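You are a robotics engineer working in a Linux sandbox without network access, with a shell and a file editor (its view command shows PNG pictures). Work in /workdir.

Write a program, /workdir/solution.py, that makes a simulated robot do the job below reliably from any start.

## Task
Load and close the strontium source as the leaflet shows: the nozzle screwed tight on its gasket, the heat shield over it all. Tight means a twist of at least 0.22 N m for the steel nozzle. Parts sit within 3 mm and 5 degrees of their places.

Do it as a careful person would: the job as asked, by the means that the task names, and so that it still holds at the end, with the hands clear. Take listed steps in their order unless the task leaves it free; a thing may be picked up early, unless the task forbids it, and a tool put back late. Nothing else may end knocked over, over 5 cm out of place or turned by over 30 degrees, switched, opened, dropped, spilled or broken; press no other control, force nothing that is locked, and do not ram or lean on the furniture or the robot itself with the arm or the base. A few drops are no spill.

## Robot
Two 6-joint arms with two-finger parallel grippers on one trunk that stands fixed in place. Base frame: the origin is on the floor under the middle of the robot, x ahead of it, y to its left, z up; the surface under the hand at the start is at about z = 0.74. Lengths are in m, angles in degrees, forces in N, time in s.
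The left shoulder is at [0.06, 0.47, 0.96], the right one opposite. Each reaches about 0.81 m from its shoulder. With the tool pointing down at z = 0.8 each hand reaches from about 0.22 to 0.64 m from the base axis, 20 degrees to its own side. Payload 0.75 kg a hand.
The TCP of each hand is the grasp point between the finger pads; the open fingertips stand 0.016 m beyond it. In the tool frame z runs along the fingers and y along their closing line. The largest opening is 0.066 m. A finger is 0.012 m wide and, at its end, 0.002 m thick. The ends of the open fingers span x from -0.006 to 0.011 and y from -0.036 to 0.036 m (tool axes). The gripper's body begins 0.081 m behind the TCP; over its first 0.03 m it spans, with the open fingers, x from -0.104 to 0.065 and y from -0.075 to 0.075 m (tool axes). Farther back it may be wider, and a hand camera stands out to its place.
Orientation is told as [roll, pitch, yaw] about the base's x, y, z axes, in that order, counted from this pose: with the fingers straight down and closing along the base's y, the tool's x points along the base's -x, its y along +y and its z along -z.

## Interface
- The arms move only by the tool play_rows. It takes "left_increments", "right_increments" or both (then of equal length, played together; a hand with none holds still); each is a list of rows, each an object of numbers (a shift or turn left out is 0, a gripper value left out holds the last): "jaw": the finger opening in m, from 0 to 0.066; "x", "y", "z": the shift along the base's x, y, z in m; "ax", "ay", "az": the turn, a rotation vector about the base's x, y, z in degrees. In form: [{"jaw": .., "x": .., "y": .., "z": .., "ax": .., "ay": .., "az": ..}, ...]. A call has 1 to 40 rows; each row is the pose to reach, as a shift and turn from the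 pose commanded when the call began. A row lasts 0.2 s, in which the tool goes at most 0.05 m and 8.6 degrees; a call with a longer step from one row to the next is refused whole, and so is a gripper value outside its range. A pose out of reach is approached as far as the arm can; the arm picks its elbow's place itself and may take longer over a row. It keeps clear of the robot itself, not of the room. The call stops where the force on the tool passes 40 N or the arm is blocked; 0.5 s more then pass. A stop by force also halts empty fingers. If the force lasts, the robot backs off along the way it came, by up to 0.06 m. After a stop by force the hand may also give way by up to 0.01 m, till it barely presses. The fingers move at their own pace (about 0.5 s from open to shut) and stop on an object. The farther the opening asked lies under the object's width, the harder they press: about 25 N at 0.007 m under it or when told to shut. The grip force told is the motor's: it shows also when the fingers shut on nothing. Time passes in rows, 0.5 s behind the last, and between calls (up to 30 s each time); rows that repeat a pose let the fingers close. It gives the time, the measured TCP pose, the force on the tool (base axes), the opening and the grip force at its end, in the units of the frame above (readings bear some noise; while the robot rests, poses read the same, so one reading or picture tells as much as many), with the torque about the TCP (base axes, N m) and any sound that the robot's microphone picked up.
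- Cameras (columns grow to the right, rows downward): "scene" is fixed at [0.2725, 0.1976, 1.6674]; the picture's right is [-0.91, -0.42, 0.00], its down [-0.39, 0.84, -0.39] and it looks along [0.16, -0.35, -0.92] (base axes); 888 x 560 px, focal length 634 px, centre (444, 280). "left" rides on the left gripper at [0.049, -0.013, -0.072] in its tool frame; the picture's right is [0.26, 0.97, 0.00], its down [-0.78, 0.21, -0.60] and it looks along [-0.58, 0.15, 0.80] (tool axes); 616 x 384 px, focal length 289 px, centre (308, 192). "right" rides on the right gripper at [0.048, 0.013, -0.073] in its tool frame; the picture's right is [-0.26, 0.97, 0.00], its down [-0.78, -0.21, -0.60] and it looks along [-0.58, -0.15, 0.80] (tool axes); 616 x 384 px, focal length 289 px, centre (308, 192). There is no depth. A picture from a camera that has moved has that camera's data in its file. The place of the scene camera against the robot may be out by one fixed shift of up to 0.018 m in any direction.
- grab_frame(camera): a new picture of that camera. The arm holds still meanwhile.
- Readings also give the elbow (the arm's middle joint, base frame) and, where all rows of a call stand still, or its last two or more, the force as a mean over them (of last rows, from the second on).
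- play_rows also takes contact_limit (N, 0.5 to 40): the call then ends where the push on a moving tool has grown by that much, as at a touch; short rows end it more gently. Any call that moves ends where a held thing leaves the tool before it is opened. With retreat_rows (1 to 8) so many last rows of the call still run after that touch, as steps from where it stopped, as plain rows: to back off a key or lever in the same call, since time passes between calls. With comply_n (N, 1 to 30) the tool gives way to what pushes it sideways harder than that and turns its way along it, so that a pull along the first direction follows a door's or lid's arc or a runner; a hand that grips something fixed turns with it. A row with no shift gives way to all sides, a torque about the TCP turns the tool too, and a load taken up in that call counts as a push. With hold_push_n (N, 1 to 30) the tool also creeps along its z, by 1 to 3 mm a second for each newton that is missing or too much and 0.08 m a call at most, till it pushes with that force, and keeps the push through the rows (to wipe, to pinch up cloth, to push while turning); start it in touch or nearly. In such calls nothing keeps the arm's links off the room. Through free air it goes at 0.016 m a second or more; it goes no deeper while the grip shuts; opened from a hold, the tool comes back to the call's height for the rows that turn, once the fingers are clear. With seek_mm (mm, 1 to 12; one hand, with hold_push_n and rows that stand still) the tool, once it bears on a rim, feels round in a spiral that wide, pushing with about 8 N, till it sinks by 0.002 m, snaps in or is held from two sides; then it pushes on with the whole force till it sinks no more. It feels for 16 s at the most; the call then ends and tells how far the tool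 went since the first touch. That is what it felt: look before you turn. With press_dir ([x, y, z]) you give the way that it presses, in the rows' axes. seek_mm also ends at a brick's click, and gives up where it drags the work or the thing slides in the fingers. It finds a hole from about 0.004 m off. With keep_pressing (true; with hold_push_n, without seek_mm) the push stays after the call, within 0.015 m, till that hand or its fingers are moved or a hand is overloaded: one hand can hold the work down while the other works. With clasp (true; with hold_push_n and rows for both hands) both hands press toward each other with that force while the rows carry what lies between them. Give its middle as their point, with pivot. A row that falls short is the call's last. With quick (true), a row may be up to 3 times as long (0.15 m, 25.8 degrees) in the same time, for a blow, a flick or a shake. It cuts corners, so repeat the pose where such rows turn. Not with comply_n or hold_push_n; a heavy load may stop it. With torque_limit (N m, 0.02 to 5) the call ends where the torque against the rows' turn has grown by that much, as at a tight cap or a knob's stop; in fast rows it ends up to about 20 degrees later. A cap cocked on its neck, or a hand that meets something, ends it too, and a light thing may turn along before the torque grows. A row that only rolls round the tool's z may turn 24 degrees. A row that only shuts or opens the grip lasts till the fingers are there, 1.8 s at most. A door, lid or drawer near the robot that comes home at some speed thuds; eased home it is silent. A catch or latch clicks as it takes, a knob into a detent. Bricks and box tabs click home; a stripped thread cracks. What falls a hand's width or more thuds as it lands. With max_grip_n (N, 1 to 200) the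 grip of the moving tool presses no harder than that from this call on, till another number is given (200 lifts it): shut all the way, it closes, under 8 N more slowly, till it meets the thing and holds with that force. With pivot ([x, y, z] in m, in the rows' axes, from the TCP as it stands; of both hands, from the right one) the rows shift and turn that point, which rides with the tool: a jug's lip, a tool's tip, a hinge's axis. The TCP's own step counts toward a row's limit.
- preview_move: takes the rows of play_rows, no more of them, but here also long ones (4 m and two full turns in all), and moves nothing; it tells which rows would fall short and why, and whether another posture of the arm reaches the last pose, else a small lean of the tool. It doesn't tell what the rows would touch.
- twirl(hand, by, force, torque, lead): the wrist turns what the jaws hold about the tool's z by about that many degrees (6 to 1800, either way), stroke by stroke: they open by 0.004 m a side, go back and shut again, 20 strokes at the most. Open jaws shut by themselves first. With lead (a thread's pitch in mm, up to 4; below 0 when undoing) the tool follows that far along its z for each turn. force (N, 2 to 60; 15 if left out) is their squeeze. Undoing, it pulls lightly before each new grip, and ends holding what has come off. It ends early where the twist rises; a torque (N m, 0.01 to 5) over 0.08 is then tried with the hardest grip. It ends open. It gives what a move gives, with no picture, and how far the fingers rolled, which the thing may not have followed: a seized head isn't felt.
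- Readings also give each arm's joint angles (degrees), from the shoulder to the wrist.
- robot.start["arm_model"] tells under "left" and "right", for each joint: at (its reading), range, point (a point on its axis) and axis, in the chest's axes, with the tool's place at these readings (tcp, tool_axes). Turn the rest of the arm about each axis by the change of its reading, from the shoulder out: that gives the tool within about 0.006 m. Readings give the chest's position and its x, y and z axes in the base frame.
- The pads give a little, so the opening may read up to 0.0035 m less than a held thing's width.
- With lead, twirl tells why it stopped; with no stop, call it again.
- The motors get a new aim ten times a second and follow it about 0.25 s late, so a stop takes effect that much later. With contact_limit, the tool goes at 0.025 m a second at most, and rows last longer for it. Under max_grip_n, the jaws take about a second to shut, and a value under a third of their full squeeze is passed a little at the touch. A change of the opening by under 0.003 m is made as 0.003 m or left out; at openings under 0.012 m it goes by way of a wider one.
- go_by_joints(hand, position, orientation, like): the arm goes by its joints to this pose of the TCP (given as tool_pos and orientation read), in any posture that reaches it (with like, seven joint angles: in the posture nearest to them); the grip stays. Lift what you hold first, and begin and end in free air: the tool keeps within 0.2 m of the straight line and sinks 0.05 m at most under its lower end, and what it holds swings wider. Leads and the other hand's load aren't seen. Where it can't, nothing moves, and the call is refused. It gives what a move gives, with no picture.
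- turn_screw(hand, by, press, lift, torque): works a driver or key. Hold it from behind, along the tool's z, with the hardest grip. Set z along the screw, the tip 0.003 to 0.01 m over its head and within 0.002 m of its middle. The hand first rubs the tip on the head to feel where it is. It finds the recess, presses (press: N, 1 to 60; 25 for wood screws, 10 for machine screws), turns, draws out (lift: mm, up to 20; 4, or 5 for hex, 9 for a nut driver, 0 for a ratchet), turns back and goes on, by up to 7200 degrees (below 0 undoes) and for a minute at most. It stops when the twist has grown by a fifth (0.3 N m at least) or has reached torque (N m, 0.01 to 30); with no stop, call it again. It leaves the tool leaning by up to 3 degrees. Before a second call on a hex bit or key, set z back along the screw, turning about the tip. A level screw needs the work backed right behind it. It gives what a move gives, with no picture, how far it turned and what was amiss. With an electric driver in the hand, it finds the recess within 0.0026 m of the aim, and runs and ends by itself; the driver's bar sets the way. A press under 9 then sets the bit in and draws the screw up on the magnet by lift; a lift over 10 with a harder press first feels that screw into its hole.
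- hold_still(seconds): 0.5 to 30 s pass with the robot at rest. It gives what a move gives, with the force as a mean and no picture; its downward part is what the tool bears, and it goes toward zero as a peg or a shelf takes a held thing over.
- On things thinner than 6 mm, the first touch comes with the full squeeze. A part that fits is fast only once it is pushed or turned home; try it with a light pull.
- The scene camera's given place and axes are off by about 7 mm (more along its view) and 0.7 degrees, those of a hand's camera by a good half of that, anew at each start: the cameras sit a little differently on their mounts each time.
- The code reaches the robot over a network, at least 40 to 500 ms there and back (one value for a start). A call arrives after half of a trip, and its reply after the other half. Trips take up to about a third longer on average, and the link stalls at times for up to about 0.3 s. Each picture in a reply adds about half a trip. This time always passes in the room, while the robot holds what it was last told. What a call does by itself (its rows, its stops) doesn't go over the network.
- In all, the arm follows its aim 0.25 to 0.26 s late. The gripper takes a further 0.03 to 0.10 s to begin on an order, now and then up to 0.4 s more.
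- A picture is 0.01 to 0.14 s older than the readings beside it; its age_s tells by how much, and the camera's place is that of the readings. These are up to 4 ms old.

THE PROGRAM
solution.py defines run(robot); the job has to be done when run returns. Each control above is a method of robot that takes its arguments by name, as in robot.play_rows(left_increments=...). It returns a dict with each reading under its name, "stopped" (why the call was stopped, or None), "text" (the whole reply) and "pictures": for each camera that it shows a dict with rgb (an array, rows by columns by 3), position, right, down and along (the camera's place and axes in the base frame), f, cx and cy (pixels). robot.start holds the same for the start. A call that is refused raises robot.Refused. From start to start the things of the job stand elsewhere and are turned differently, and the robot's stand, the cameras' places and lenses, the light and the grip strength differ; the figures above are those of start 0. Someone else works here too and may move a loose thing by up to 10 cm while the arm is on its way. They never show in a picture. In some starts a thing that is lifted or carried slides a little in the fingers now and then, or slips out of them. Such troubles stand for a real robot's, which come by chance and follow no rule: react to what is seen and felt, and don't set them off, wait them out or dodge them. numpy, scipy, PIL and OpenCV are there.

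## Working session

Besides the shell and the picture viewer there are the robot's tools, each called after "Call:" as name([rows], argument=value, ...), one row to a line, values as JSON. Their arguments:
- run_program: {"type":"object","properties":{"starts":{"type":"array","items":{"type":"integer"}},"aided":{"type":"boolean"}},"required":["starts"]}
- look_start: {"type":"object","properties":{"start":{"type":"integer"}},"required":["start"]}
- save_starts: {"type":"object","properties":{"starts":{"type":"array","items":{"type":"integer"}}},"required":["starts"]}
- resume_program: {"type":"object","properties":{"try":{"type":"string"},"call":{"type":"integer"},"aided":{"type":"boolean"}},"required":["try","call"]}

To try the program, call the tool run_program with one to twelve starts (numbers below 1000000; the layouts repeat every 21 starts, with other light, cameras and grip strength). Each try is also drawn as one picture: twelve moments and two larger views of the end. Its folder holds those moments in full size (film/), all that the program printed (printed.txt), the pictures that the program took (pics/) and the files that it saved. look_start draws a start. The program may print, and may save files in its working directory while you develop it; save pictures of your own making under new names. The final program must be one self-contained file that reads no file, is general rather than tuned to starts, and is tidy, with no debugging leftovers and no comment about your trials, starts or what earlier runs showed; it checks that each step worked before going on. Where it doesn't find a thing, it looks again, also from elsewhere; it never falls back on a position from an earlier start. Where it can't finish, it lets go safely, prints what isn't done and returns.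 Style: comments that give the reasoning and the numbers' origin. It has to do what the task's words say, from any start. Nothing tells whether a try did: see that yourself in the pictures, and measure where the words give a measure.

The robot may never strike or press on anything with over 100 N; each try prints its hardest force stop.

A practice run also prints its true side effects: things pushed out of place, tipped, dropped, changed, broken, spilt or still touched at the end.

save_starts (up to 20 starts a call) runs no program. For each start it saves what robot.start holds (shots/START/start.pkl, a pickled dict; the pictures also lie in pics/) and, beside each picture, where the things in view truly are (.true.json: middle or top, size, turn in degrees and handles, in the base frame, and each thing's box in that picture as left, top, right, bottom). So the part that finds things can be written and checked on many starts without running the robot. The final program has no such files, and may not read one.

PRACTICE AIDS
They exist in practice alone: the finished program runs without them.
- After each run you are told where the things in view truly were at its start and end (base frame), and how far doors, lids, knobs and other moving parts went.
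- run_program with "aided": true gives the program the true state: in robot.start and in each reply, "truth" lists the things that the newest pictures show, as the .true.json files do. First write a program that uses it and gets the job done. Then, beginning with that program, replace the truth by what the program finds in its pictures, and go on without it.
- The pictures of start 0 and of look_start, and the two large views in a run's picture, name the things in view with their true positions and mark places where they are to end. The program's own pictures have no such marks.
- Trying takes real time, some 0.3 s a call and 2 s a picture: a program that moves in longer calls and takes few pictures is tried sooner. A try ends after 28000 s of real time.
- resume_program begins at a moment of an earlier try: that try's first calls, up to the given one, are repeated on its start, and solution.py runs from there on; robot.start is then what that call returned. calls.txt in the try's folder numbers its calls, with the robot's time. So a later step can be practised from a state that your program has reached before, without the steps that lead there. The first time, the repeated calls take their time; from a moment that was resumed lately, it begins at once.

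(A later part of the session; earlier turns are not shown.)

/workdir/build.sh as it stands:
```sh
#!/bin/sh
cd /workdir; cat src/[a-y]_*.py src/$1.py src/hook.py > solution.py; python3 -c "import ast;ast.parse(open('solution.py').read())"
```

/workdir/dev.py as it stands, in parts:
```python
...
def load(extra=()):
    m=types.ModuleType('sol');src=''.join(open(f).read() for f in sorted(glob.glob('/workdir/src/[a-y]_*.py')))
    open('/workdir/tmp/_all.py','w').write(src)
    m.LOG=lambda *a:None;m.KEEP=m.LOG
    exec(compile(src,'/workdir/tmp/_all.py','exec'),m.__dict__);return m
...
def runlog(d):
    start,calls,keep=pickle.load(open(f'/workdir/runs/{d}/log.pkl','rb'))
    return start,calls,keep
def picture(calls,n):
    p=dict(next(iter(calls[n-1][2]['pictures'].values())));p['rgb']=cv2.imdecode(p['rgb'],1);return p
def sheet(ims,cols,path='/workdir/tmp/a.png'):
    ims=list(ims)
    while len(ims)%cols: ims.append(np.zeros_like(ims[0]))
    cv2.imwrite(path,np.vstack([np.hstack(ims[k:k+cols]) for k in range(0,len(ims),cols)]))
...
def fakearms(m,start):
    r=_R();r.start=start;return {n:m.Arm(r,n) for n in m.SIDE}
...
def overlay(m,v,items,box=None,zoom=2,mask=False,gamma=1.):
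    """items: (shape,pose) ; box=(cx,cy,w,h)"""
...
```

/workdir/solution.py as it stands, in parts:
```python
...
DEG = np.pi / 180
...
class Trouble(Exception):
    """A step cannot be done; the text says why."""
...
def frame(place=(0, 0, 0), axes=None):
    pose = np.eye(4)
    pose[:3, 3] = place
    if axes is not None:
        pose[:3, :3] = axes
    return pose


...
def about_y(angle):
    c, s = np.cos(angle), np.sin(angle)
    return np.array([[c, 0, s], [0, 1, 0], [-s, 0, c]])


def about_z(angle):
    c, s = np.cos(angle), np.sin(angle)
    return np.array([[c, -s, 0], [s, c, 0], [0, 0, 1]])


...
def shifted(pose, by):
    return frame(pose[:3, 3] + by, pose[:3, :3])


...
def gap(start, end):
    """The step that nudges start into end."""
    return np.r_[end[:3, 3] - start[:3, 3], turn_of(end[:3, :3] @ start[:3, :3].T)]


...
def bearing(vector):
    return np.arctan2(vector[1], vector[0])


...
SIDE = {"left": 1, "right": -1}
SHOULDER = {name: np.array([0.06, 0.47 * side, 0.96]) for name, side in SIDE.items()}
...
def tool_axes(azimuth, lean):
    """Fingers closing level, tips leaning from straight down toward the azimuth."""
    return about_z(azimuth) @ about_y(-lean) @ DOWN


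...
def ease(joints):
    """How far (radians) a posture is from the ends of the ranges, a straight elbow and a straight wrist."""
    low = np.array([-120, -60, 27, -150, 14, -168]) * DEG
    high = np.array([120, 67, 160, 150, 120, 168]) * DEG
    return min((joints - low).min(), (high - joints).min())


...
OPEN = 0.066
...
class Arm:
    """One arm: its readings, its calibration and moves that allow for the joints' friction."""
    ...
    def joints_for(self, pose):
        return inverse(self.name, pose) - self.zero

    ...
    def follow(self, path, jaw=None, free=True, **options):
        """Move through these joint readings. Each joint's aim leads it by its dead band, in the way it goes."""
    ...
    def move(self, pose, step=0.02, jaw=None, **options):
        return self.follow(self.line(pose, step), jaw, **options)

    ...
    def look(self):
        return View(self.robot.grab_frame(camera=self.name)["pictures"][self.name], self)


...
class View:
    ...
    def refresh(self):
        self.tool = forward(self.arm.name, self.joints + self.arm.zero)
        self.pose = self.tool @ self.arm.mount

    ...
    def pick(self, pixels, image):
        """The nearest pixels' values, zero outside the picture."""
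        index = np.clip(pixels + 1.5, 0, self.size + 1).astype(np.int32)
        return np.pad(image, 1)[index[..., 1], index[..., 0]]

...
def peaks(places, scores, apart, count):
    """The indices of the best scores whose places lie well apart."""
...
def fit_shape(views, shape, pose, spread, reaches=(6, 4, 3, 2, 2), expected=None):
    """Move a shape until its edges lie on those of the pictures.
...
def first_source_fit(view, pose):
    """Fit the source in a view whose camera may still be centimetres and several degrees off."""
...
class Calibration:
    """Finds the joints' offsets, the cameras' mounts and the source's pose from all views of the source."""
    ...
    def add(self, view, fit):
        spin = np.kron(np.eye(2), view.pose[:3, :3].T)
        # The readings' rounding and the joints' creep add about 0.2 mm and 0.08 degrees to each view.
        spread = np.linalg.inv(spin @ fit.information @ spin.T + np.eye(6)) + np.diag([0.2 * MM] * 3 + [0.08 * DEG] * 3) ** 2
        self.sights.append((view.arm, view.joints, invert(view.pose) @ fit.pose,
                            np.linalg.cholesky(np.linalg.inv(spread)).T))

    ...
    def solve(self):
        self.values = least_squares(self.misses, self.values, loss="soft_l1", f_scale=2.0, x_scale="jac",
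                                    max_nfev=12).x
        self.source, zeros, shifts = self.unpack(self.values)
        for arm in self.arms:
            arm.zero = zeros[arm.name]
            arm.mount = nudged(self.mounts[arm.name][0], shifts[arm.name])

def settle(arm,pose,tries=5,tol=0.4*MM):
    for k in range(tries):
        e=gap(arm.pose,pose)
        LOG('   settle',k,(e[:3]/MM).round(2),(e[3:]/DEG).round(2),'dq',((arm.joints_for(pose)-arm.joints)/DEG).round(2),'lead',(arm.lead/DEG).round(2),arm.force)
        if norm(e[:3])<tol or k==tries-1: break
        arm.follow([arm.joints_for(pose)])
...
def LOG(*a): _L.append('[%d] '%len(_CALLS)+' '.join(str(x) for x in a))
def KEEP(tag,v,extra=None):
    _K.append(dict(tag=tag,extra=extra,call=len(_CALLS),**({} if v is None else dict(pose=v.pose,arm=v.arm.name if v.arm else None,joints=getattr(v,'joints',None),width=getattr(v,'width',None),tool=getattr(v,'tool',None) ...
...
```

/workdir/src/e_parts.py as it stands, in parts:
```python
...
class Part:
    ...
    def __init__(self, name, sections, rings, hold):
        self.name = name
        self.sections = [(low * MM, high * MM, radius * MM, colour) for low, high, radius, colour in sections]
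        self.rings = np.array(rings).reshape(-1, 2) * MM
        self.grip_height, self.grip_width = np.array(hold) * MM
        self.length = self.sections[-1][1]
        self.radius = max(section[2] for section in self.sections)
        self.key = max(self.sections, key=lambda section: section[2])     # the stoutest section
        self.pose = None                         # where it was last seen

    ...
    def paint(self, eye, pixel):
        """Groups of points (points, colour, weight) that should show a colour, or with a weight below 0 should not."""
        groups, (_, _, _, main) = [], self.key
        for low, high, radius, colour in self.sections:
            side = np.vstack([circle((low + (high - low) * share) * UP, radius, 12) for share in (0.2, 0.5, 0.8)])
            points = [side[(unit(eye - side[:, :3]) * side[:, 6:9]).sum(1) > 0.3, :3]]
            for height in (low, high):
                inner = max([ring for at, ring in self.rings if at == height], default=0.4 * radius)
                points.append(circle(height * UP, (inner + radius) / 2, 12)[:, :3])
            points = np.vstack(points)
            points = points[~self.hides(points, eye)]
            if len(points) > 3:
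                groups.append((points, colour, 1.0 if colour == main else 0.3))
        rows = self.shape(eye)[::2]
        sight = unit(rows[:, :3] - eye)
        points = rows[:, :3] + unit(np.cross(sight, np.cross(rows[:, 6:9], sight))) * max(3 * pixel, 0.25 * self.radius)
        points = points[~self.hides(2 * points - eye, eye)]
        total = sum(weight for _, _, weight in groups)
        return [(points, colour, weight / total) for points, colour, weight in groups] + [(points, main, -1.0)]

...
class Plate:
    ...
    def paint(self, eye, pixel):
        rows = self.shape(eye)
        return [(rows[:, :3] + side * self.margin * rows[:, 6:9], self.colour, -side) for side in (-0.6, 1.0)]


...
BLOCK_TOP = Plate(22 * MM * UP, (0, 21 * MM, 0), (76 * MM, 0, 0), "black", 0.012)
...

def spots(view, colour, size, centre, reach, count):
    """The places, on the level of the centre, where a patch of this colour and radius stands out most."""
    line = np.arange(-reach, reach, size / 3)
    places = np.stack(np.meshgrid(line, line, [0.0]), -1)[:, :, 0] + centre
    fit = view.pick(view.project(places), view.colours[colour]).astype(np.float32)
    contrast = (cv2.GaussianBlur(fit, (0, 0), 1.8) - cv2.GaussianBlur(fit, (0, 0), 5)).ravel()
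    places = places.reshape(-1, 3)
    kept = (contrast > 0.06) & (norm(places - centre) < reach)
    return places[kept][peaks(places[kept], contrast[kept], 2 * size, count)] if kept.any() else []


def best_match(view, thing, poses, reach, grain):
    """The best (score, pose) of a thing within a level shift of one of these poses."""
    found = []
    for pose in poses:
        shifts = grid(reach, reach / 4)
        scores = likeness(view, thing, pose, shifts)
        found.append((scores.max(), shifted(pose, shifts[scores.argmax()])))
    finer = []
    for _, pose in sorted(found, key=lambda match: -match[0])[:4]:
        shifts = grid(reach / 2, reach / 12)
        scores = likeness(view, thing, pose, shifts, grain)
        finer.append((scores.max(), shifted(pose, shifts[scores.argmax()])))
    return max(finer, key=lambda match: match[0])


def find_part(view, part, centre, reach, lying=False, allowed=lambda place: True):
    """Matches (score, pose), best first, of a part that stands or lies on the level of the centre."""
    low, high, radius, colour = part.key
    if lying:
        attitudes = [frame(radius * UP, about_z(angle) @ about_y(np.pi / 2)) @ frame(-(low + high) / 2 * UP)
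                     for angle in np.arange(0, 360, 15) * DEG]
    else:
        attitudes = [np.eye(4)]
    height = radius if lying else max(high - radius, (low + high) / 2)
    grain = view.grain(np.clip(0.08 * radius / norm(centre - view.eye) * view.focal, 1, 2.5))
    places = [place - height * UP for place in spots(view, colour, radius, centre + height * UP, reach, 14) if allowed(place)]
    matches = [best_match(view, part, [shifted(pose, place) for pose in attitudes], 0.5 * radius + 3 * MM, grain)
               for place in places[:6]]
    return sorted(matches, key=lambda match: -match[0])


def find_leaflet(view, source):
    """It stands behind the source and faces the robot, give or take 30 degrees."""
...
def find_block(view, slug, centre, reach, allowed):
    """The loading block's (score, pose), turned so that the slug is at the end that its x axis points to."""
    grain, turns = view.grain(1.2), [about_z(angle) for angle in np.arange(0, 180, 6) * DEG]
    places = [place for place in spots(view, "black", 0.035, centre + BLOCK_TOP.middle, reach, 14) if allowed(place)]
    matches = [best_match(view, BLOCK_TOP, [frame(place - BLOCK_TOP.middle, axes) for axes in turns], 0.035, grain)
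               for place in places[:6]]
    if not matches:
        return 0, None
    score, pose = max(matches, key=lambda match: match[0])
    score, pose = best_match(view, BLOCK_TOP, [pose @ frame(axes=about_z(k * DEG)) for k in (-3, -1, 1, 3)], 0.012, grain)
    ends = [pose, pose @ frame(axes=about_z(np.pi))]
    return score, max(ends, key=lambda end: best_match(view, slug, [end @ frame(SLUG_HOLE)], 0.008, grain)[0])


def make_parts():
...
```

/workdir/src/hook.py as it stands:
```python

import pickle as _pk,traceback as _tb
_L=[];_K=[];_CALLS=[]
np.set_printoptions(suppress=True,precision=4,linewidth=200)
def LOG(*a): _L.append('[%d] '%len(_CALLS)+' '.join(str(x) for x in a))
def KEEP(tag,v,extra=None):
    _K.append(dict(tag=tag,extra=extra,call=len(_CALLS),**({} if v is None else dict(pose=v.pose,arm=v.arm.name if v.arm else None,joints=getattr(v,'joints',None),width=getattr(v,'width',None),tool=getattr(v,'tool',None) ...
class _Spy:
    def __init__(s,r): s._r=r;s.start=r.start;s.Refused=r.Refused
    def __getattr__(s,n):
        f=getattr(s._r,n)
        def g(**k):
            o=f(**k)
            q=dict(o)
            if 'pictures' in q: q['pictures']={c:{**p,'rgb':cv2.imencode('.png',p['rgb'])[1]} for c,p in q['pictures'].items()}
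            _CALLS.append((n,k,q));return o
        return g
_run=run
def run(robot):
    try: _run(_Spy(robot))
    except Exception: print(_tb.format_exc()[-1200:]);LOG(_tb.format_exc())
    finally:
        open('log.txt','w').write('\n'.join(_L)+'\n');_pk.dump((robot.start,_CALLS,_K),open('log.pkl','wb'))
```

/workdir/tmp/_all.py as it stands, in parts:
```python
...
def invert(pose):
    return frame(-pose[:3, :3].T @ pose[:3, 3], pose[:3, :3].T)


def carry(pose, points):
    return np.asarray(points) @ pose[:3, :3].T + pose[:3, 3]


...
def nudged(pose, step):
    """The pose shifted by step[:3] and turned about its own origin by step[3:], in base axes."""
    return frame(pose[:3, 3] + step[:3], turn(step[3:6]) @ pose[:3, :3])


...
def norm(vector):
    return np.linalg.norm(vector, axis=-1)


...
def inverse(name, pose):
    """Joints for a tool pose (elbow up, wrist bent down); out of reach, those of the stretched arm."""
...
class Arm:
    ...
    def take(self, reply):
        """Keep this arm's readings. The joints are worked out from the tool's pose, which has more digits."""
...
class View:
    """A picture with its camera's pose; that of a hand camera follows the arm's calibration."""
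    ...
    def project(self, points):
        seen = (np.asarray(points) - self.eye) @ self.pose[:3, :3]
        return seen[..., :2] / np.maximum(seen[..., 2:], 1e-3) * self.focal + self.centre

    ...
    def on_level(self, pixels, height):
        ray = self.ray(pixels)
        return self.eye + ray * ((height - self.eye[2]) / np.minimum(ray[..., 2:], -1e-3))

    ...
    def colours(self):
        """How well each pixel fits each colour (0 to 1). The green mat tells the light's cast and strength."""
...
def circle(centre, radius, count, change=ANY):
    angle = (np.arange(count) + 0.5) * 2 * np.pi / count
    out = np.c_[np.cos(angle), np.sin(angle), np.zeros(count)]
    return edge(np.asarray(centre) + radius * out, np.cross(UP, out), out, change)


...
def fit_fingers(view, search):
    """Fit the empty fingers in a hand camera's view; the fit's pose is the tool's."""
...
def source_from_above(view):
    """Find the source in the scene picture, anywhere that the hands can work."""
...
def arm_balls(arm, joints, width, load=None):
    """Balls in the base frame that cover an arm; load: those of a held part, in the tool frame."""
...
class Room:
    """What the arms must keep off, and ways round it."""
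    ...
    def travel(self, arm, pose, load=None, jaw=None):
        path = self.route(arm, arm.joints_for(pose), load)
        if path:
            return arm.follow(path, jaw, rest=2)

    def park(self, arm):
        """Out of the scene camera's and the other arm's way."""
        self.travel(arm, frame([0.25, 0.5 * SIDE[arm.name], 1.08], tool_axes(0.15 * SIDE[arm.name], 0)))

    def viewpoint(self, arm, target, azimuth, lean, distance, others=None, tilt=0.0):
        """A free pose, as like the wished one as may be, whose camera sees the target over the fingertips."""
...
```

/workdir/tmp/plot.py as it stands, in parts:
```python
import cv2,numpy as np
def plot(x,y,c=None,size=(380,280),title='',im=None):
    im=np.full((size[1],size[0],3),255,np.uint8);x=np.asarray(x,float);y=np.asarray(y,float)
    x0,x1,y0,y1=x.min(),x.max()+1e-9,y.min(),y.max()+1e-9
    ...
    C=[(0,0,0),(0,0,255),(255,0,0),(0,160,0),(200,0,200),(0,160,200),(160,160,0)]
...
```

View /workdir/tmp/a.png

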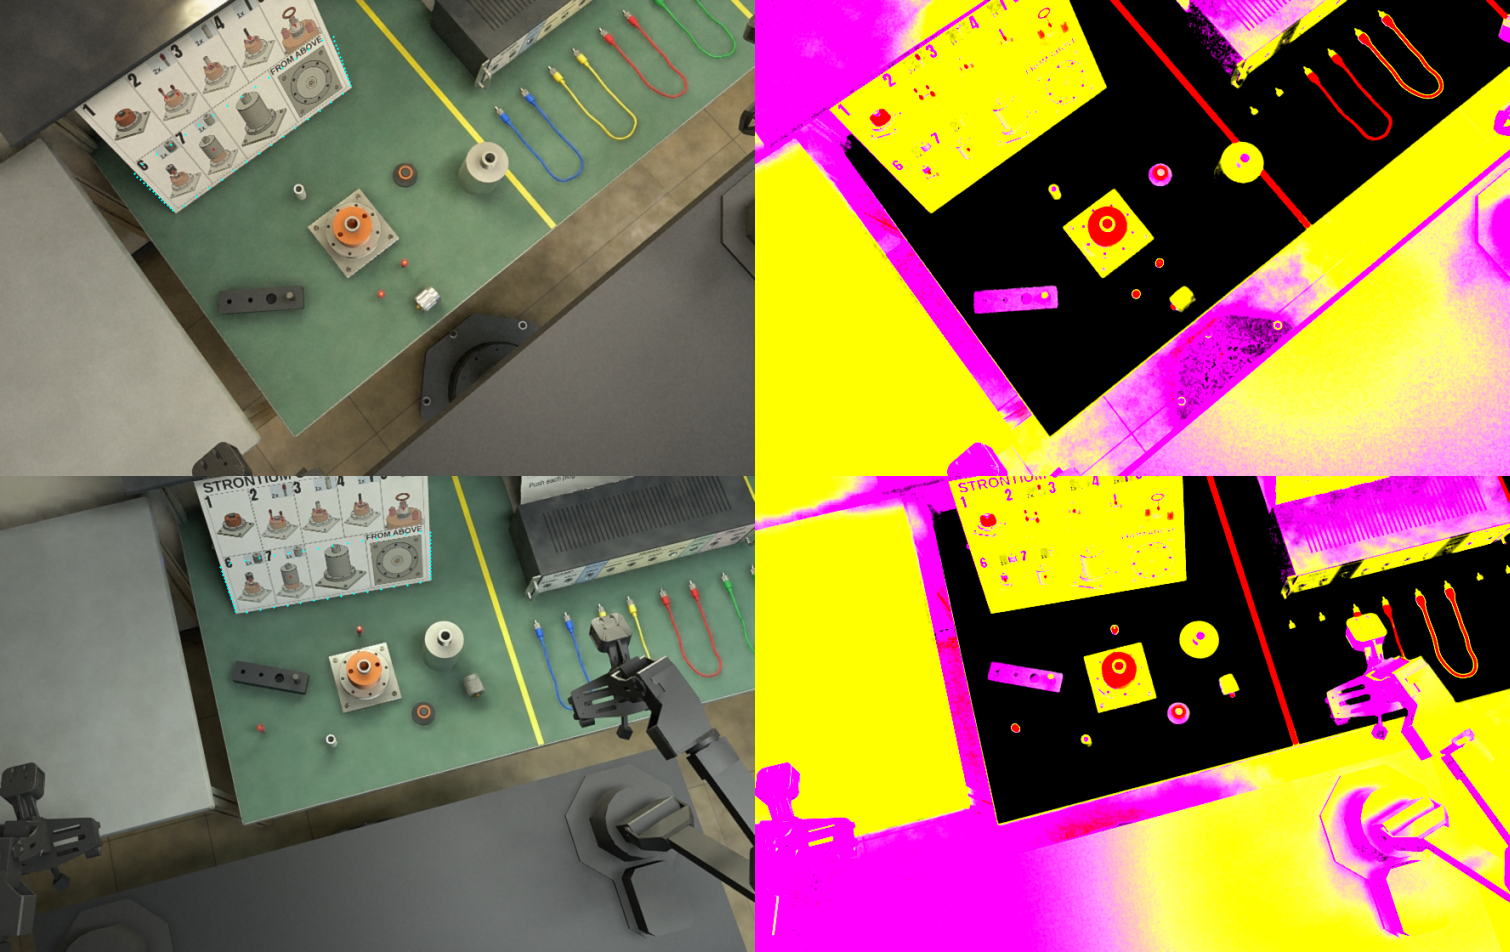

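```bash
cd /workdir && python3 - <<'E'
p='/workdir/src/e_parts.py';s=open(p).read()
s=s.replace('''        return [(points, colour, weight / total) for points, colour, weight in groups] + [(points, main, -1.0)]''',
'''        around = main if main in ("copper", "olive") else "bare"       # gasket and slug have black stands
        return [(points, colour, weight / total) for points, colour, weight in groups] + [(points, around, -1.5)]''')
s=s.replace('''self.colour, -side) for side in (-0.6, 1.0)]''','''self.colour, weight)
                for side, weight in ((-0.6, 1.0), (1.0, -1.0))]''')
open(p,'w').write(s)
E
cat > tmp/surv.py <<'E'
import sys,json,time; sys.path.insert(0,'/workdir')
from dev import *
m=load();np.set_printoptions(suppress=True,precision=2,linewidth=200)
UP,MM=m.UP,m.MM;P=m.make_parts();R={}
for i in range(40):
    s=pickle.load(open(f'shots/{i}/start.pkl','rb'));v=m.View(s['pictures']['scene']);A=fakearms(m,s)
    T=[t for t in json.load(open(f'shots/{i}/pics/000_scene.true.json'))['things'] if 'centre' in t]
    B=np.vstack([m.arm_balls(a,a.joints,.066) for a in A.values()]);bp=v.project(B[:,:3]);br=B[:,3]/m.norm(B[:,:3]-v.eye)*v.focal
    S,sc=m.source_from_above(v)
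    if sc<.5: continue
    ls,Lf=m.find_leaflet(v,S);c=np.array([S[0,3],S[1,3],m.TABLE]);R.setdefault('leaf',[]).append((i,ls,0,0))
    def allowed(p):
        q=m.carry(m.invert(Lf),v.on_level(v.project(p),m.TABLE))
        return m.norm(p[:2]-c[:2])>.06 and -.22<p[0]-c[0]<.3 and -.33<p[1]-c[1]<.36 and not(q[0]>-.08 and abs(q[1])<.21)
    def vis(k,r):
        t=[np.array(t['centre']) for t in T if t['name'].endswith(k)];return t if t and all((m.norm(bp-v.project(x))-br).min()>r*.7+12 for x in t) else None
    t=vis('block',60)
    if t: bs,Bk=m.find_block(v,P[3],c,.42,allowed);R.setdefault('block',[]).append((i,bs,0,m.norm((vis('slug',-99)[0]-m.carry(Bk,m.SLUG_HOLE))[:2])))
    for p in (P[0],P[2],P[4],P[5],P[6]):
        k=p.name.split()[-1];t=vis(k,p.radius*1e3)
        if not t: continue
        M=m.find_part(v,p,c+UP*(.018 if k=='gasket' else 0),.42,k=='nozzle',allowed);n=len(t)
        far=[a for a,b in M if min(m.norm((x-m.carry(b,p.length/2*UP))[:2]) for x in t)>.04]
        for a,b in M[:n]: R.setdefault(k,[]).append((i,a,max(far,default=0),min(m.norm((x-m.carry(b,p.length/2*UP))[:2]) for x in t)))
for k,r in R.items():
    r=np.array(r);print(k,len(r),'true',np.percentile(r[:,1],[0,10,50,100]),'false',np.percentile(r[:,2],[50,100]),'bad',r[r[:,3]>.035,0],'low',r[r[:,1].argsort()[:3],0])
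E
python3 tmp/surv.py
```

```text
leaf 38 true [0.32 0.44 0.55 0.65] false [0. 0.] bad [] low [ 9. 30. 10.]
block 9 true [0.31 0.58 0.68 0.72] false [0. 0.] bad [28.] low [28.  0. 39.]
gasket 24 true [0.45 0.6  0.82 0.87] false [0.14 0.3 ] bad [] low [30. 22.  2.]
nozzle 22 true [0.27 0.36 0.43 0.53] false [0.22 0.49] bad [ 2. 22. 28.] low [24. 28. 33.]
crucible 23 true [0.03 0.07 0.44 0.87] false [0.2  0.33] bad [ 4.  7.  8.  9. 11. 12. 19. 28. 29. 30. 32.] low [ 9. 30. 12.]
shield 13 true [0.15 0.32 0.61 0.73] false [0.21 0.38] bad [21.] low [21. 28. 20.]
heater 32 true [0.37 0.5  0.59 0.86] false [0. 0.] bad [] low [27. 36. 27.]
```

```bash
cd /workdir && cat > tmp/t3.py <<'E'
import sys,json,time; sys.path.insert(0,'/workdir')
from dev import *
m=load();UP=m.UP;P={p.name.split()[-1]:p for p in m.make_parts()};ims=[]
for i,k in ((4,'crucible'),(7,'crucible'),(8,'crucible'),(9,'crucible'),(11,'crucible'),(12,'crucible'),(19,'crucible'),(29,'crucible'),(2,'nozzle'),(22,'nozzle'),(28,'nozzle'),(24,'nozzle'),(33,'nozzle'),(18,'nozzle'),(21,'shield'),(20,'shield')):
    s=pickle.load(open(f'shots/{i}/start.pkl','rb'));v=m.View(s['pictures']['scene'])
    t=next(t for t in json.load(open(f'shots/{i}/pics/000_scene.true.json'))['things'] if t['name'].endswith(k));c=np.array(t['centre']);c[2]=.74
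    M=m.find_part(v,P[k],c,.05,k=='nozzle');p=v.project(np.array(t['centre']));w=66 if k!='shield' else 132
    z=overlay(m,v,[(P[k].shape,b) for a,b in M[:1]],(p[0],p[1],w,w),198/w);cv2.putText(z,'%d %.2f'%(i,M[0][0] if M else -1),(3,14),0,.5,(0,0,255));ims.append(z)
sheet(ims,8)
E
python3 tmp/t3.py
```

```text
(no output)
```

View /workdir/tmp/a.png

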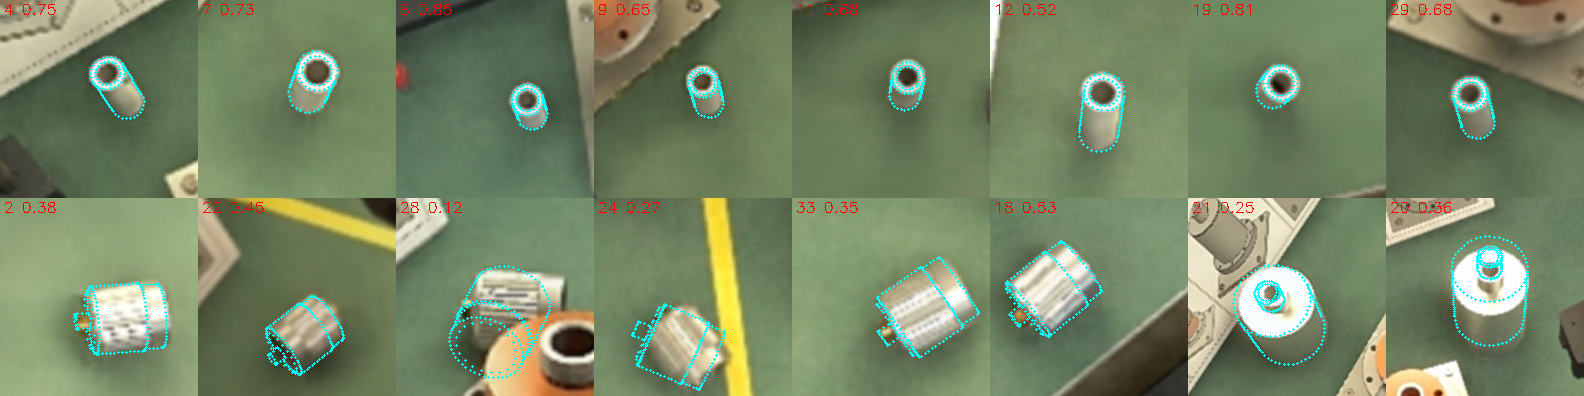

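```bash
cd /workdir && python3 - <<'E'
p='/workdir/src/e_parts.py';s=open(p).read()
a=s.index("def spots(");b=s.index("def best_match(")
s=s[:a]+'''def spots(view, colours, size, centre, reach, allowed):
    """The places, on the level of the centre, where a patch of this radius and the first colour stands out
    most from the second colour."""
    line = np.arange(-reach, reach, size / 3)
    places = np.stack(np.meshgrid(line, line, [0.0]), -1)[:, :, 0] + centre
    inner, outer = (view.pick(view.project(places), view.colours[colour]).astype(np.float32) for colour in colours)
    contrast = (cv2.GaussianBlur(inner, (0, 0), 1.8) - cv2.GaussianBlur(outer, (0, 0), 5)).ravel()
    places = places.reshape(-1, 3)
    kept = (contrast > 0.03) & (norm(places - centre) < reach) & allowed(places)
    return places[kept][peaks(places[kept], contrast[kept], 1.5 * size, 8)] if kept.any() else []


'''+s[b:]
s=s.replace('''        around = main if main in ("copper", "olive") else "bare"       # gasket and slug have black stands
''','').replace("[(points, around, -1.5)]","[(points, self.apart, -1.5)]")
s=s.replace('''        self.pose = None ''','''        # The colour that must not be round it: most parts have the mat there, gasket and slug their black stands.
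        self.apart = self.key[3] if self.key[3] in ("copper", "olive") else "bare"
        self.pose = None ''')
s=s.replace('''    places = [place - height * UP for place in spots(view, colour, radius, centre + height * UP, reach, 14) if allowed(place)]
    matches = [best_match(view, part, [shifted(pose, place) for pose in attitudes], 0.5 * radius + 3 * MM, grain)
               for place in places[:6]]''','''    matches = [best_match(view, part, [shifted(pose, place - height * UP) for pose in attitudes], 0.5 * radius + 3 * MM, grain)
               for place in spots(view, (colour, part.apart), radius, centre + height * UP, reach, allowed)]''')
s=s.replace('''    places = [place for place in spots(view, "black", 0.035, centre + BLOCK_TOP.middle, reach, 14) if allowed(place)]
''','').replace("for place in places[:6]]",'''for place in spots(view, ("black", "bare"), 0.035, centre + BLOCK_TOP.middle, reach, allowed)]''')
s=s.replace("allowed=lambda place: True","allowed=lambda places: True")
open(p,'w').write(s)
E
cat > src/g_job.py <<'E'


# --------------------------------------------------------------------- job

# Views of the source for each arm's calibration: swing from the line to its shoulder, lean and sideways tilt
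# (degrees), distance (m) and finger opening (m). They differ enough to tell the joints' offsets apart.
CALIBRATION_VIEWS = [(0, 10, 0, 0.24, OPEN), (35, 15, 6, 0.2, 0.04), (-35, 15, -6, 0.2, OPEN),
                     (-15, 35, 6, 0.18, 0.04), (20, 30, -6, 0.16, OPEN), (0, 5, 0, 0.16, OPEN)]


class Job:
    def __init__(self, robot):
        self.robot = robot
        self.arms = [Arm(robot, name) for name in SIDE]
        self.parts = make_parts()
        self.room = Room(self.arms, self.parts)

    def other(self, arm):
        return next(one for one in self.arms if one is not arm)

    def calibrate(self):
        room = self.room
        calibration = Calibration(self.arms, room.source)
        for arm in self.arms:
            good, located = 0, False
            for swing, lean, tilt, distance, jaw in CALIBRATION_VIEWS * 2:
                target = room.source[:3, 3]
                azimuth = bearing(target - SHOULDER[arm.name]) + swing * DEG
                room.travel(arm, room.viewpoint(arm, target, azimuth, lean * DEG, distance, tilt=tilt * DEG), jaw=jaw)
                view = arm.look()
                fingers = fit_fingers(view, search=not located)
                if fingers.share > 0.6:
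                    located = True
                    calibration.add(view, fingers, fingers=True)
                    calibration.solve()
                    view.refresh()
                fit = fit_shape([view], source_shape, calibration.source, [5 * MM] * 3 + [2 * DEG] * 3, (8, 6, 4, 3, 2, 2))
                if fit.share < 0.7:
                    fit = first_source_fit(view, calibration.source)
                LOG(arm.name, 'fingers %.2f source %.2f' % (fingers.share, fit.share), (gap(calibration.source, fit.pose) / ([MM] * 3 + [DEG] * 3)).round(2))
                if fit.share > 0.6:
                    good += 1
                    calibration.add(view, fit)
                    calibration.solve()
                    room.source = calibration.source
                if good >= len(CALIBRATION_VIEWS) and located:
                    break
            if good < 4 or not located:
                raise Trouble("the %s camera cannot be calibrated on the source" % arm.name)
            room.park(arm)
        self.calibration = calibration
        LOG('cal', room.source[:3, 3], [(arm.zero / DEG).round(2) for arm in self.arms])
E
cat > src/z_exp2.py <<'E'
def setup(robot):
    J=Job(robot);room=J.room
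    room.source,_=source_from_above(View(robot.start['pictures']['scene']))
    for a in J.arms:
        g=a.joints_for(frame([0.25, 0.5 * SIDE[a.name], 1.08], tool_axes(0.15 * SIDE[a.name], 0)))
        a.follow(list(np.linspace(a.joints,g,int(np.abs(g-a.joints).max()/(6*DEG))+2)[1:]),rest=2)
    r=robot.grab_frame(camera='scene');sv=View(r['pictures']['scene']);T=[t for t in r['truth'] if 'centre' in t]
    room.source,sc=source_from_above(sv);_,room.leaflet=find_leaflet(sv,room.source);LOG(room.source[:3,3],room.leaflet[:3,3])
    for p in J.parts:
        t=next(t for t in T if t['name'].endswith(p.name.split()[-1]));T.remove(t);p.truth=t
        p.pose=frame([*t['centre'][:2],t['foot_top_z'][0]]) if t['tilt']<45 else frame(t['centre'],about_z(t['yaw']*DEG)@about_y(np.pi/2))@frame(-UP*.022)
    J.calibrate();KEEP('cal',None,(room.source,{a.name:(a.zero,a.mount) for a in J.arms}))
    return J
def run(robot):
    J=setup(robot);room=J.room
    for a in J.arms:
        for p in J.parts[1:]:
            c=carry(p.pose,p.length/2*UP)
            if min(SIDE,key=lambda n:norm(c-SHOULDER[n]))!=a.name:continue
            az=bearing(c-SHOULDER[a.name]);d=.13 if p.name!='shield' else .2
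            for sw,lean,tilt in ((0,25,0),(45,45,0),(-45,45,0))+(((0,5,0),) if p.name=='nozzle' else ()):
                room.travel(a,room.viewpoint(a,c,az+sw*DEG,lean*DEG,d,tilt=tilt*DEG));KEEP(p.name,a.look(),p.truth)
        S=room.source[:3,3];az=bearing(S-SHOULDER[a.name])
        for lean,sw in ((25,0),(40,30)):
            for extra in range(0,30,3):
                P=frame(S+UP*.05,tool_axes(az+sw*DEG,(lean+extra)*DEG))
                if ease(a.joints_for(P))>8*DEG and ease(a.joints_for(shifted(P,UP*.03)))>8*DEG:break
            room.travel(a,shifted(P,UP*.03));LOG(a.name,'hover',(gap(a.pose,shifted(P,UP*.03))/([MM]*3+[DEG]*3)).round(2),(a.joints/DEG).round())
            a.move(P,.008);a.settle(P,-P[2,:3]*.04);a.look();LOG('   after look',(gap(a.pose,P)/([MM]*3+[DEG]*3)).round(2))
            for d in ([1,0,0],[0,-1,0],[-1.5,1,0]):
                Q=shifted(P,np.array(d)*MM);LOG('  step',d);a.settle(Q,-P[2,:3]*.04)
            for k in (1,2,3):
                a.move(shifted(Q,-UP*k*.005),.003);LOG('   down',(gap(a.pose,shifted(Q,-UP*k*.005))/([MM]*3+[DEG]*3)).round(2))
            LOG('   friction',(a.friction.state/([MM]*3+[DEG]*15)).round(2))
        room.park(a)
E
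cat > fake.py <<'E'
"""Kinematics-only stand-in to catch crashes."""
import pickle,sys,numpy as np,os,json
os.chdir('/workdir/tmp');g={};exec(open('/workdir/solution.py').read(),g)
class F:
    class Refused(Exception):pass
    def __init__(s,i):
        s.start=pickle.load(open(f'/workdir/shots/{i}/start.pkl','rb'));s.st=dict(s.start);s.truth=json.load(open(f'/workdir/shots/{i}/pics/000_scene.true.json'))['things'];s.start['truth']=s.truth
        s.A={n:g['Arm'](s,n) for n in g['SIDE']};s.P={n:a.aim for n,a in s.A.items()};s.n=0
    def play_rows(s,**k):
        for n in s.P:
            if n+'_increments' in k:
                r=k[n+'_increments'][-1];s.n+=len(k[n+'_increments'])*.2+.8
                s.P[n]=P=g['nudged'](s.P[n],np.array([r[a] for a in('x','y','z','ax','ay','az')])*([1]*3+[np.pi/180]*3))
                s.st[n+'_tool_pos']=P[:3,3];s.st[n+'_orientation']=g['Rotation'].from_matrix(P[:3,:3]@g['DOWN']).as_euler('xyz',degrees=True)
        return dict(s.st,pictures={})
    def grab_frame(s,camera):
        p=dict(s.start['pictures'][camera])
        if camera in s.P: C=s.P[camera]@s.A[camera].given_mount;p.update(position=C[:3,3],right=C[:3,0],down=C[:3,1],along=C[:3,2])
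        return dict(pictures={camera:p},truth=s.truth)
if len(sys.argv)>2: g['Job'].calibrate=lambda s:None
f=F(int(sys.argv[1]));g['run'](f);print('time',f.n)
E
./build.sh z_exp2; time python3 fake.py 18 x; python3 fake.py 13 x;python3 fake.py 13
```

```text
time 256.3999999999998
time 197.20000000000005
Traceback (most recent call last):
  File "<string>", line 1123, in run
  File "<string>", line 1083, in run
  File "<string>", line 1080, in setup
  File "<string>", line 1065, in calibrate
Trouble: the left camera cannot be calibrated on the source

time 48.400000000000006
real	0m8.728s
user	0m8.623s
sys	0m0.166s
```

Call:
run_program(starts=[18,13], aided=true)

```text
start 18: the program ran to its end; ended at 335 s after 171 calls; force stops 0; side effects: none; picture: runs/006_start18/film.png
truly, at the start (base frame, m): cartridge heater middle [0.418, 0.08, 0.763], turned 19.0 degrees; cartridge heater middle [0.4, 0.148, 0.763], turned 109.0 degrees; white crucible middle [0.645, 0.148, 0.764], turned -156.0 degrees; strontium slug middle [0.496, 0.277, 0.771], turned -124.0 degrees; nozzle gasket middle [0.554, -0.034, 0.759], turned -67.0 degrees; heat shield middle [0.465, -0.143, 0.797], turned 154.0 degrees; steel nozzle middle [0.341, 0.088, 0.757], turned -87.0 degrees; loading block middle [0.528, 0.325, 0.751], turned -124.0 degrees; gasket peg middle [0.554, -0.034, 0.751], turned -67.0 degrees; blue patch lead middle [0.421, -0.295, 0.743]; blue plug middle [0.531, -0.262, 0.746], turned -90.0 degrees; blue plug middle [0.531, -0.328, 0.746], turned -90.0 degrees
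truly, at the end (base frame, m): cartridge heater middle [0.418, 0.08, 0.763], turned 19.0 degrees; cartridge heater middle [0.4, 0.148, 0.763], turned 109.0 degrees; white crucible middle [0.645, 0.148, 0.764], turned -156.0 degrees; strontium slug middle [0.496, 0.277, 0.771], turned -124.0 degrees; nozzle gasket middle [0.554, -0.034, 0.759], turned -67.0 degrees; heat shield middle [0.465, -0.143, 0.797], turned 154.0 degrees; steel nozzle middle [0.341, 0.088, 0.757], turned -87.0 degrees; blue patch lead middle [0.421, -0.295, 0.743]; yellow plug middle [0.531, -0.403, 0.746], turned -90.0 degrees

start 13: the program ran to its end; ended at 60 s after 27 calls; force stops 0; side effects: none; picture: runs/006_start13/film.png
truly, at the start (base frame, m): cartridge heater middle [0.516, 0.264, 0.763], turned 148.0 degrees; cartridge heater middle [0.585, -0.051, 0.763], turned 85.0 degrees; white crucible middle [0.587, 0.268, 0.764], turned -153.0 degrees; strontium slug middle [0.579, 0.074, 0.771], turned -74.0 degrees; nozzle gasket middle [0.52, -0.151, 0.759], turned -104.0 degrees; heat shield middle [0.298, -0.122, 0.797], turned 35.0 degrees; steel nozzle middle [0.372, 0.109, 0.758], turned 152.0 degrees; gasket peg middle [0.52, -0.151, 0.751], turned -104.0 degrees; loading block middle [0.564, 0.129, 0.751], turned -74.0 degrees
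truly, at the end (base frame, m): cartridge heater middle [0.516, 0.264, 0.763], turned 148.0 degrees; cartridge heater middle [0.585, -0.051, 0.763], turned 85.0 degrees; white crucible middle [0.587, 0.268, 0.764], turned -153.0 degrees; strontium slug middle [0.579, 0.074, 0.771], turned -74.0 degrees; nozzle gasket middle [0.52, -0.151, 0.759], turned -104.0 degrees; heat shield middle [0.298, -0.122, 0.797], turned 35.0 degrees; steel nozzle middle [0.372, 0.109, 0.758], turned 152.0 degrees; loading block middle [0.564, 0.129, 0.751], turned -74.0 degrees; gasket peg middle [0.52, -0.151, 0.751], turned -104.0 degrees; source leaflet middle [0.776, 0.052, 0.873], turned -103.0 degrees; blue patch lead middle [0.371, -0.395, 0.743]; yellow plug middle [0.481, -0.503, 0.746], turned -90.0 degrees; blue plug middle [0.481, -0.428, 0.746], turned -90.0 degrees; blue plug middle [0.481, -0.362, 0.746], turned -90.0 degrees
Traceback (most recent call last):
  File "solution.py", line 1123, in run
    try: _run(_Spy(robot))
         ~~~~^^^^^^^^^^^^^
  File "solution.py", line 1083, in run
    J=setup(robot);room=J.room
  File "solution.py", line 1080, in setup
    J.calibrate();KEEP('cal',None,(room.source,{a.name:(a.zero,a.mount) for a in J.arms}))
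    ~~~~~~~~~~~^^
  File "solution.py", line 1065, in calibrate
    raise Trouble("the %s camera cannot be calibrated on the source" % arm.name)
<run_path>.Trouble: the left camera cannot be calibrated on the source
```

```bash
cd /workdir && cut -c1-150 runs/006_start13/log.txt | head -14; grep -v "^Trace" runs/006_start18/log.txt | cut -c1-150 | head -75; python3 - <<'E'
import sys; sys.path.insert(0,'/workdir')
from dev import *
s,c,K=runlog('006_start13');N=[i+1 for i,x in enumerate(c) if x[0]=='grab_frame']
sheet([cv2.resize(picture(c,n)['rgb'][...,::-1],(400,250)) for n in N[:6]],3)
E
```

```text
[3] [0.472 0.038 0.81 ] [0.771 0.079 0.74 ]
[5] left fingers 0.98 source 0.00 [ -53.94 -329.77   -5.59    0.      0.     72.  ]
[7] left fingers 0.98 source 0.00 [    -14.4  -365007.65      24.79      -0.        -0.       -90.  ]
[9] left fingers 1.00 source 0.00 [     -7.14 1787425.        25.68      -0.        -0.       -90.  ]
[11] left fingers 0.95 source 0.00 [      -9.02 -7346357.92       17.94       -0.         -0.        -90.  ]
[13] left fingers 0.96 source 0.00 [      -16.96 -24635519.29        17.46        -0.          -0.         -90.  ]
[15] left fingers 0.95 source 0.00 [       -6.64 -66169401.2         22.38        -0.          -0.         -90.  ]
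[17] left fingers 0.98 source 0.00 [     -11.9  21722236.96       32.43       -0.         -0.        -90.  ]
[19] left fingers 0.98 source 0.00 [-1.4410e+01  2.0156e+08  2.6210e+01 -0.0000e+00 -0.0000e+00 -9.0000e+01]
[21] left fingers 1.00 source 0.00 [-7.3100e+00  2.8415e+08  2.5840e+01 -0.0000e+00 -0.0000e+00 -9.0000e+01]
[23] left fingers 0.96 source 0.00 [-8.970e+00  3.724e+09  1.786e+01 -0.000e+00 -0.000e+00 -9.000e+01]
[25] left fingers 0.99 source 0.00 [-1.6770e+01 -2.2669e+10  1.6840e+01 -0.0000e+00 -0.0000e+00 -9.0000e+01]
[27] left fingers 0.99 source 0.00 [-6.8700e+00 -1.0241e+11  2.2370e+01 -0.0000e+00 -0.0000e+00 -9.0000e+01]
[27] Traceback (most recent call last):
[3] [0.54  0.128 0.81 ] [0.876 0.158 0.74 ]
[5] left fingers 0.94 source 0.85 [-25.65 -23.38   6.81  -4.78   2.13  -2.52]
[7] left fingers 1.00 source 0.81 [ 2.78  5.24 -2.92 -2.84  1.74 -3.2 ]
[9] left fingers 0.95 source 0.91 [ 1.41  0.47  0.74 -0.26 -0.5   0.24]
[11] left fingers 0.99 source 0.84 [-0.63 -0.83  0.12 -0.35  0.47 -0.21]
[13] left fingers 0.95 source 0.78 [-0.09 -0.06 -0.03  0.07 -0.3  -0.19]
[15] left fingers 0.95 source 0.87 [ 0.33  0.16  0.09  0.02 -0.02 -0.04]
[18] right fingers 0.85 source 0.93 [ -9.41 -14.42   8.53   4.23   3.02  -5.12]
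[20] right fingers 0.98 source 0.91 [ -4.14 -11.52  16.11   3.35  -1.23   0.41]
[22] right fingers 0.86 source 0.92 [-1.17  1.47  6.25  1.34 -1.67 -0.61]
[24] right fingers 0.98 source 0.88 [-0.84 -0.12  0.77  0.2   0.17  0.78]
[26] right fingers 0.92 source 0.84 [-0.25  0.51  0.1   0.25  0.24  0.34]
[28] right fingers 0.94 source 0.83 [-0.38 -0.82  0.27  0.18 -0.02  0.04]
[29] cal [0.5181 0.1159 0.8095] [array([-2.16,  0.61, -0.04,  5.63,  0.72, -5.28]), array([ 1.2 ,  0.65, -0.11, -3.04,  0.77, -3.64])]
[59] left hover [ 0.83  2.21  1.92  0.3   0.16 -0.03] [-36.  33.  78.  -6.  43.   5.]
[60]       settle [ 0.24 -0.6  -0.65  0.1  -0.28 -0.53]
[61]       settle [ 0.38 -0.57  0.55  0.11 -0.29 -0.52]
[62]       settle [-0.5   1.05  0.06  0.16  0.04 -0.19]
[63]       settle [ 0.69 -0.74  0.53 -0.25 -0.42 -0.15]
[64]       settle [-0.2  -0.04 -0.12 -0.12 -0.41 -0.11]
[65]    after look [-0.5   0.15 -0.15 -0.2  -0.35 -0.05]
[65]   step [1, 0, 0]
[65]       settle [ 0.75  0.01 -0.16 -0.2  -0.35 -0.05]
[66]       settle [-0.63 -0.36  0.38 -0.33  0.03 -0.  ]
[67]       settle [-0.08 -0.89  0.11 -0.47 -0.26  0.1 ]
[68]       settle [ 0.13  0.22  0.56 -0.12 -0.27 -0.14]
[68]   step [0, -1, 0]
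[68]       settle [-0.87 -0.78  0.56 -0.12 -0.27 -0.14]
[69]       settle [-0.27 -1.32 -0.02 -0.19 -0.48 -0.13]
[70]       settle [-0.01 -1.48  2.18 -0.11 -0.42 -0.08]
[71]       settle [-0.83 -0.46 -0.21 -0.06 -0.33 -0.11]
[72]       settle [-1.04 -0.27  0.1   0.01 -0.26 -0.09]
[73]   step [-1.5, 1, 0]
[73]       settle [-2.52  2.17 -1.    0.01 -0.37 -0.28]
[74]       settle [-0.42 -0.31  1.77 -0.37 -0.43 -0.28]
[75]       settle [ 0.66 -0.69  0.1   0.04 -0.12 -0.27]
[76]       settle [ 0.75 -0.69 -0.1   0.04 -0.12 -0.27]
[77]       settle [ 0.86 -0.79 -0.1   0.04 -0.12 -0.27]
[79]    down [ 0.15  0.33  1.02  0.27  0.09 -0.26]
[80]    down [ 0.25 -0.39  1.84  0.02 -0.25 -0.04]
[81]    down [ 0.19 -0.17 -0.68 -0.03 -0.32 -0.13]
[81]    friction [-1.65 -2.07  6.04  0.68 -0.78  0.18 -0.2  -1.66 -0.12 -0.24 -0.32  0.08  0.05  1.21  0.35  0.02  0.04  0.04]
[82] left hover [ 0.09 -0.45 -1.68  0.6  -0.07  0.1 ] [-43.  30.  87.  36.  35. -62.]
[83]       settle [ 0.87 -0.63  0.97 -0.31  0.02 -0.36]
[84]       settle [ 0.32  1.15  0.46 -0.36 -0.1   0.01]
[85]       settle [-0.01  1.35  0.26 -0.26 -0.01 -0.02]
[86]       settle [-0.11  1.36  0.36 -0.26 -0.01 -0.02]
[87]       settle [ 0.07  1.39  0.5  -0.29 -0.12  0.07]
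[89]    after look [ 0.15  1.32  0.21 -0.36 -0.03  0.13]
[89]   step [1, 0, 0]
[89]       settle [ 1.16  1.07  0.21 -0.36 -0.03  0.13]
[90]       settle [ 0.61  1.45  0.39 -0.27 -0.02  0.08]
[91]       settle [ 0.52  1.45  0.39 -0.27 -0.02  0.08]
[92]       settle [ 0.42  1.45  0.39 -0.27 -0.02  0.08]
[93]       settle [ 0.32  1.45  0.39 -0.27 -0.02  0.08]
[94]   step [0, -1, 0]
[94]       settle [-0.8   0.45  0.37 -0.27 -0.01 -0.03]
[95]       settle [-0.07  0.84  0.45 -0.36 -0.09 -0.  ]
[96]       settle [ 1.7  -1.98  1.71 -0.83 -0.56 -0.66]
[97]       settle [ 1.66 -1.4   1.41 -0.9  -0.46 -0.42]
[98]       settle [ 1.39 -1.22  1.23 -0.91 -0.47 -0.32]
[99]   step [-1.5, 1, 0]
[99]       settle [-0.25  0.99  1.03 -0.81 -0.38 -0.35]
[100]       settle [ 1.5   1.14  0.46 -0.03 -0.09  0.32]
[101]       settle [-0.2   1.39 -0.91  0.07  0.4   0.35]
[102]       settle [ 0.19  0.04  0.    0.2   0.19 -0.02]
[103]    down [ 0.12  0.06  0.38  0.18 -0.03  0.01]
[104]    down [ 0.13 -0.31  0.83  0.13 -0.1  -0.31]
[105]    down [-0.04  0.12 -0.7   0.23 -0.04 -0.1 ]
[105]    friction [-1.88 -2.21  5.97  0.7  -0.78  0.19 -0.19 -1.32 -0.47 -0.4   0.02  0.44  0.1   1.13  0.21  0.11  0.04 -0.05]
[119] right hover [ 0.41 -0.21  4.57  0.01 -0.54  0.27] [51. 60. 39.  3. 29.  4.]
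[120]       settle [ 0.73  1.03  0.54  0.18 -0.14  0.02]
[121]       settle [ 1.09  1.02  4.23 -0.01 -0.04  0.1 ]
[122]       settle [ 1.56  1.65  4.21  0.24 -0.22  0.1 ]
[123]       settle [ 1.57  1.66  3.83  0.24 -0.22 -0.  ]
```

View /workdir/tmp/a.png

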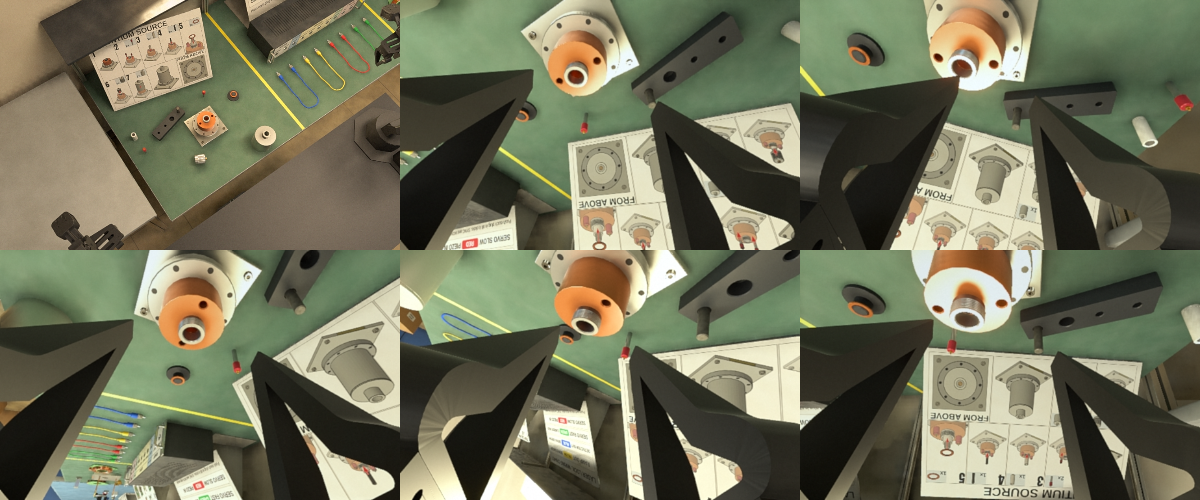

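```bash
cd /workdir && cat > tmp/lead4.py <<'E'
import sys; sys.path.insert(0,'/workdir')
from dev import *
from plot import plot
m=load();D=m.DEG
start,calls,keep=runlog(sys.argv[1]);A=fakearms(m,start);H={h:[] for h in A}
for i,(n,k,o) in enumerate(calls):
    if n!='play_rows':continue
    for h,a in A.items():
        if h+'_increments' not in k:continue
        a.take(o);x=k[h+'_increments'][-1]
        a.aim=m.nudged(a.aim,np.array([x.get(c,0) for c in('x','y','z','ax','ay','az')])*([1]*3+[D]*3))
        H[h].append((i+1,m.inverse(h,a.aim)/D,a.joints/D))
ims=[]
for h,lo,hi in eval(sys.argv[2]):
    r=[x for x in H[h] if lo<=x[0]<=hi];a=np.array([x[1] for x in r]);q=np.array([x[2] for x in r]);col=[]
    for j in range(6):
        im=np.full((150,520,3),255,np.uint8);mid=np.median(q[:,j]);off=np.median(a[:,j]-q[:,j]);sc=25 if j==1 else 60
        for g in np.arange(-3,3.1,.5): cv2.line(im,(0,int(75-g*sc)),(520,int(75-g*sc)),(225,225,225))
        for y,c in ((a[:,j]-off,(0,0,255)),(q[:,j],(255,0,0))):
            p=np.c_[10+np.arange(len(r))*500/len(r),75-(y-mid)*sc].astype(np.int32);cv2.polylines(im,[p],False,c,1)
            for x in p: cv2.circle(im,tuple(x.tolist()),2,c,-1)
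        cv2.rectangle(im,(0,0),(519,149),(0,0,0));col.append(im)
    ims.append(np.vstack(col))
sheet(ims,len(ims))
E
python3 tmp/lead4.py 006_start18 "[('left',60,78),('left',83,102),('right',120,140)]"
```

```text
(no output)
```

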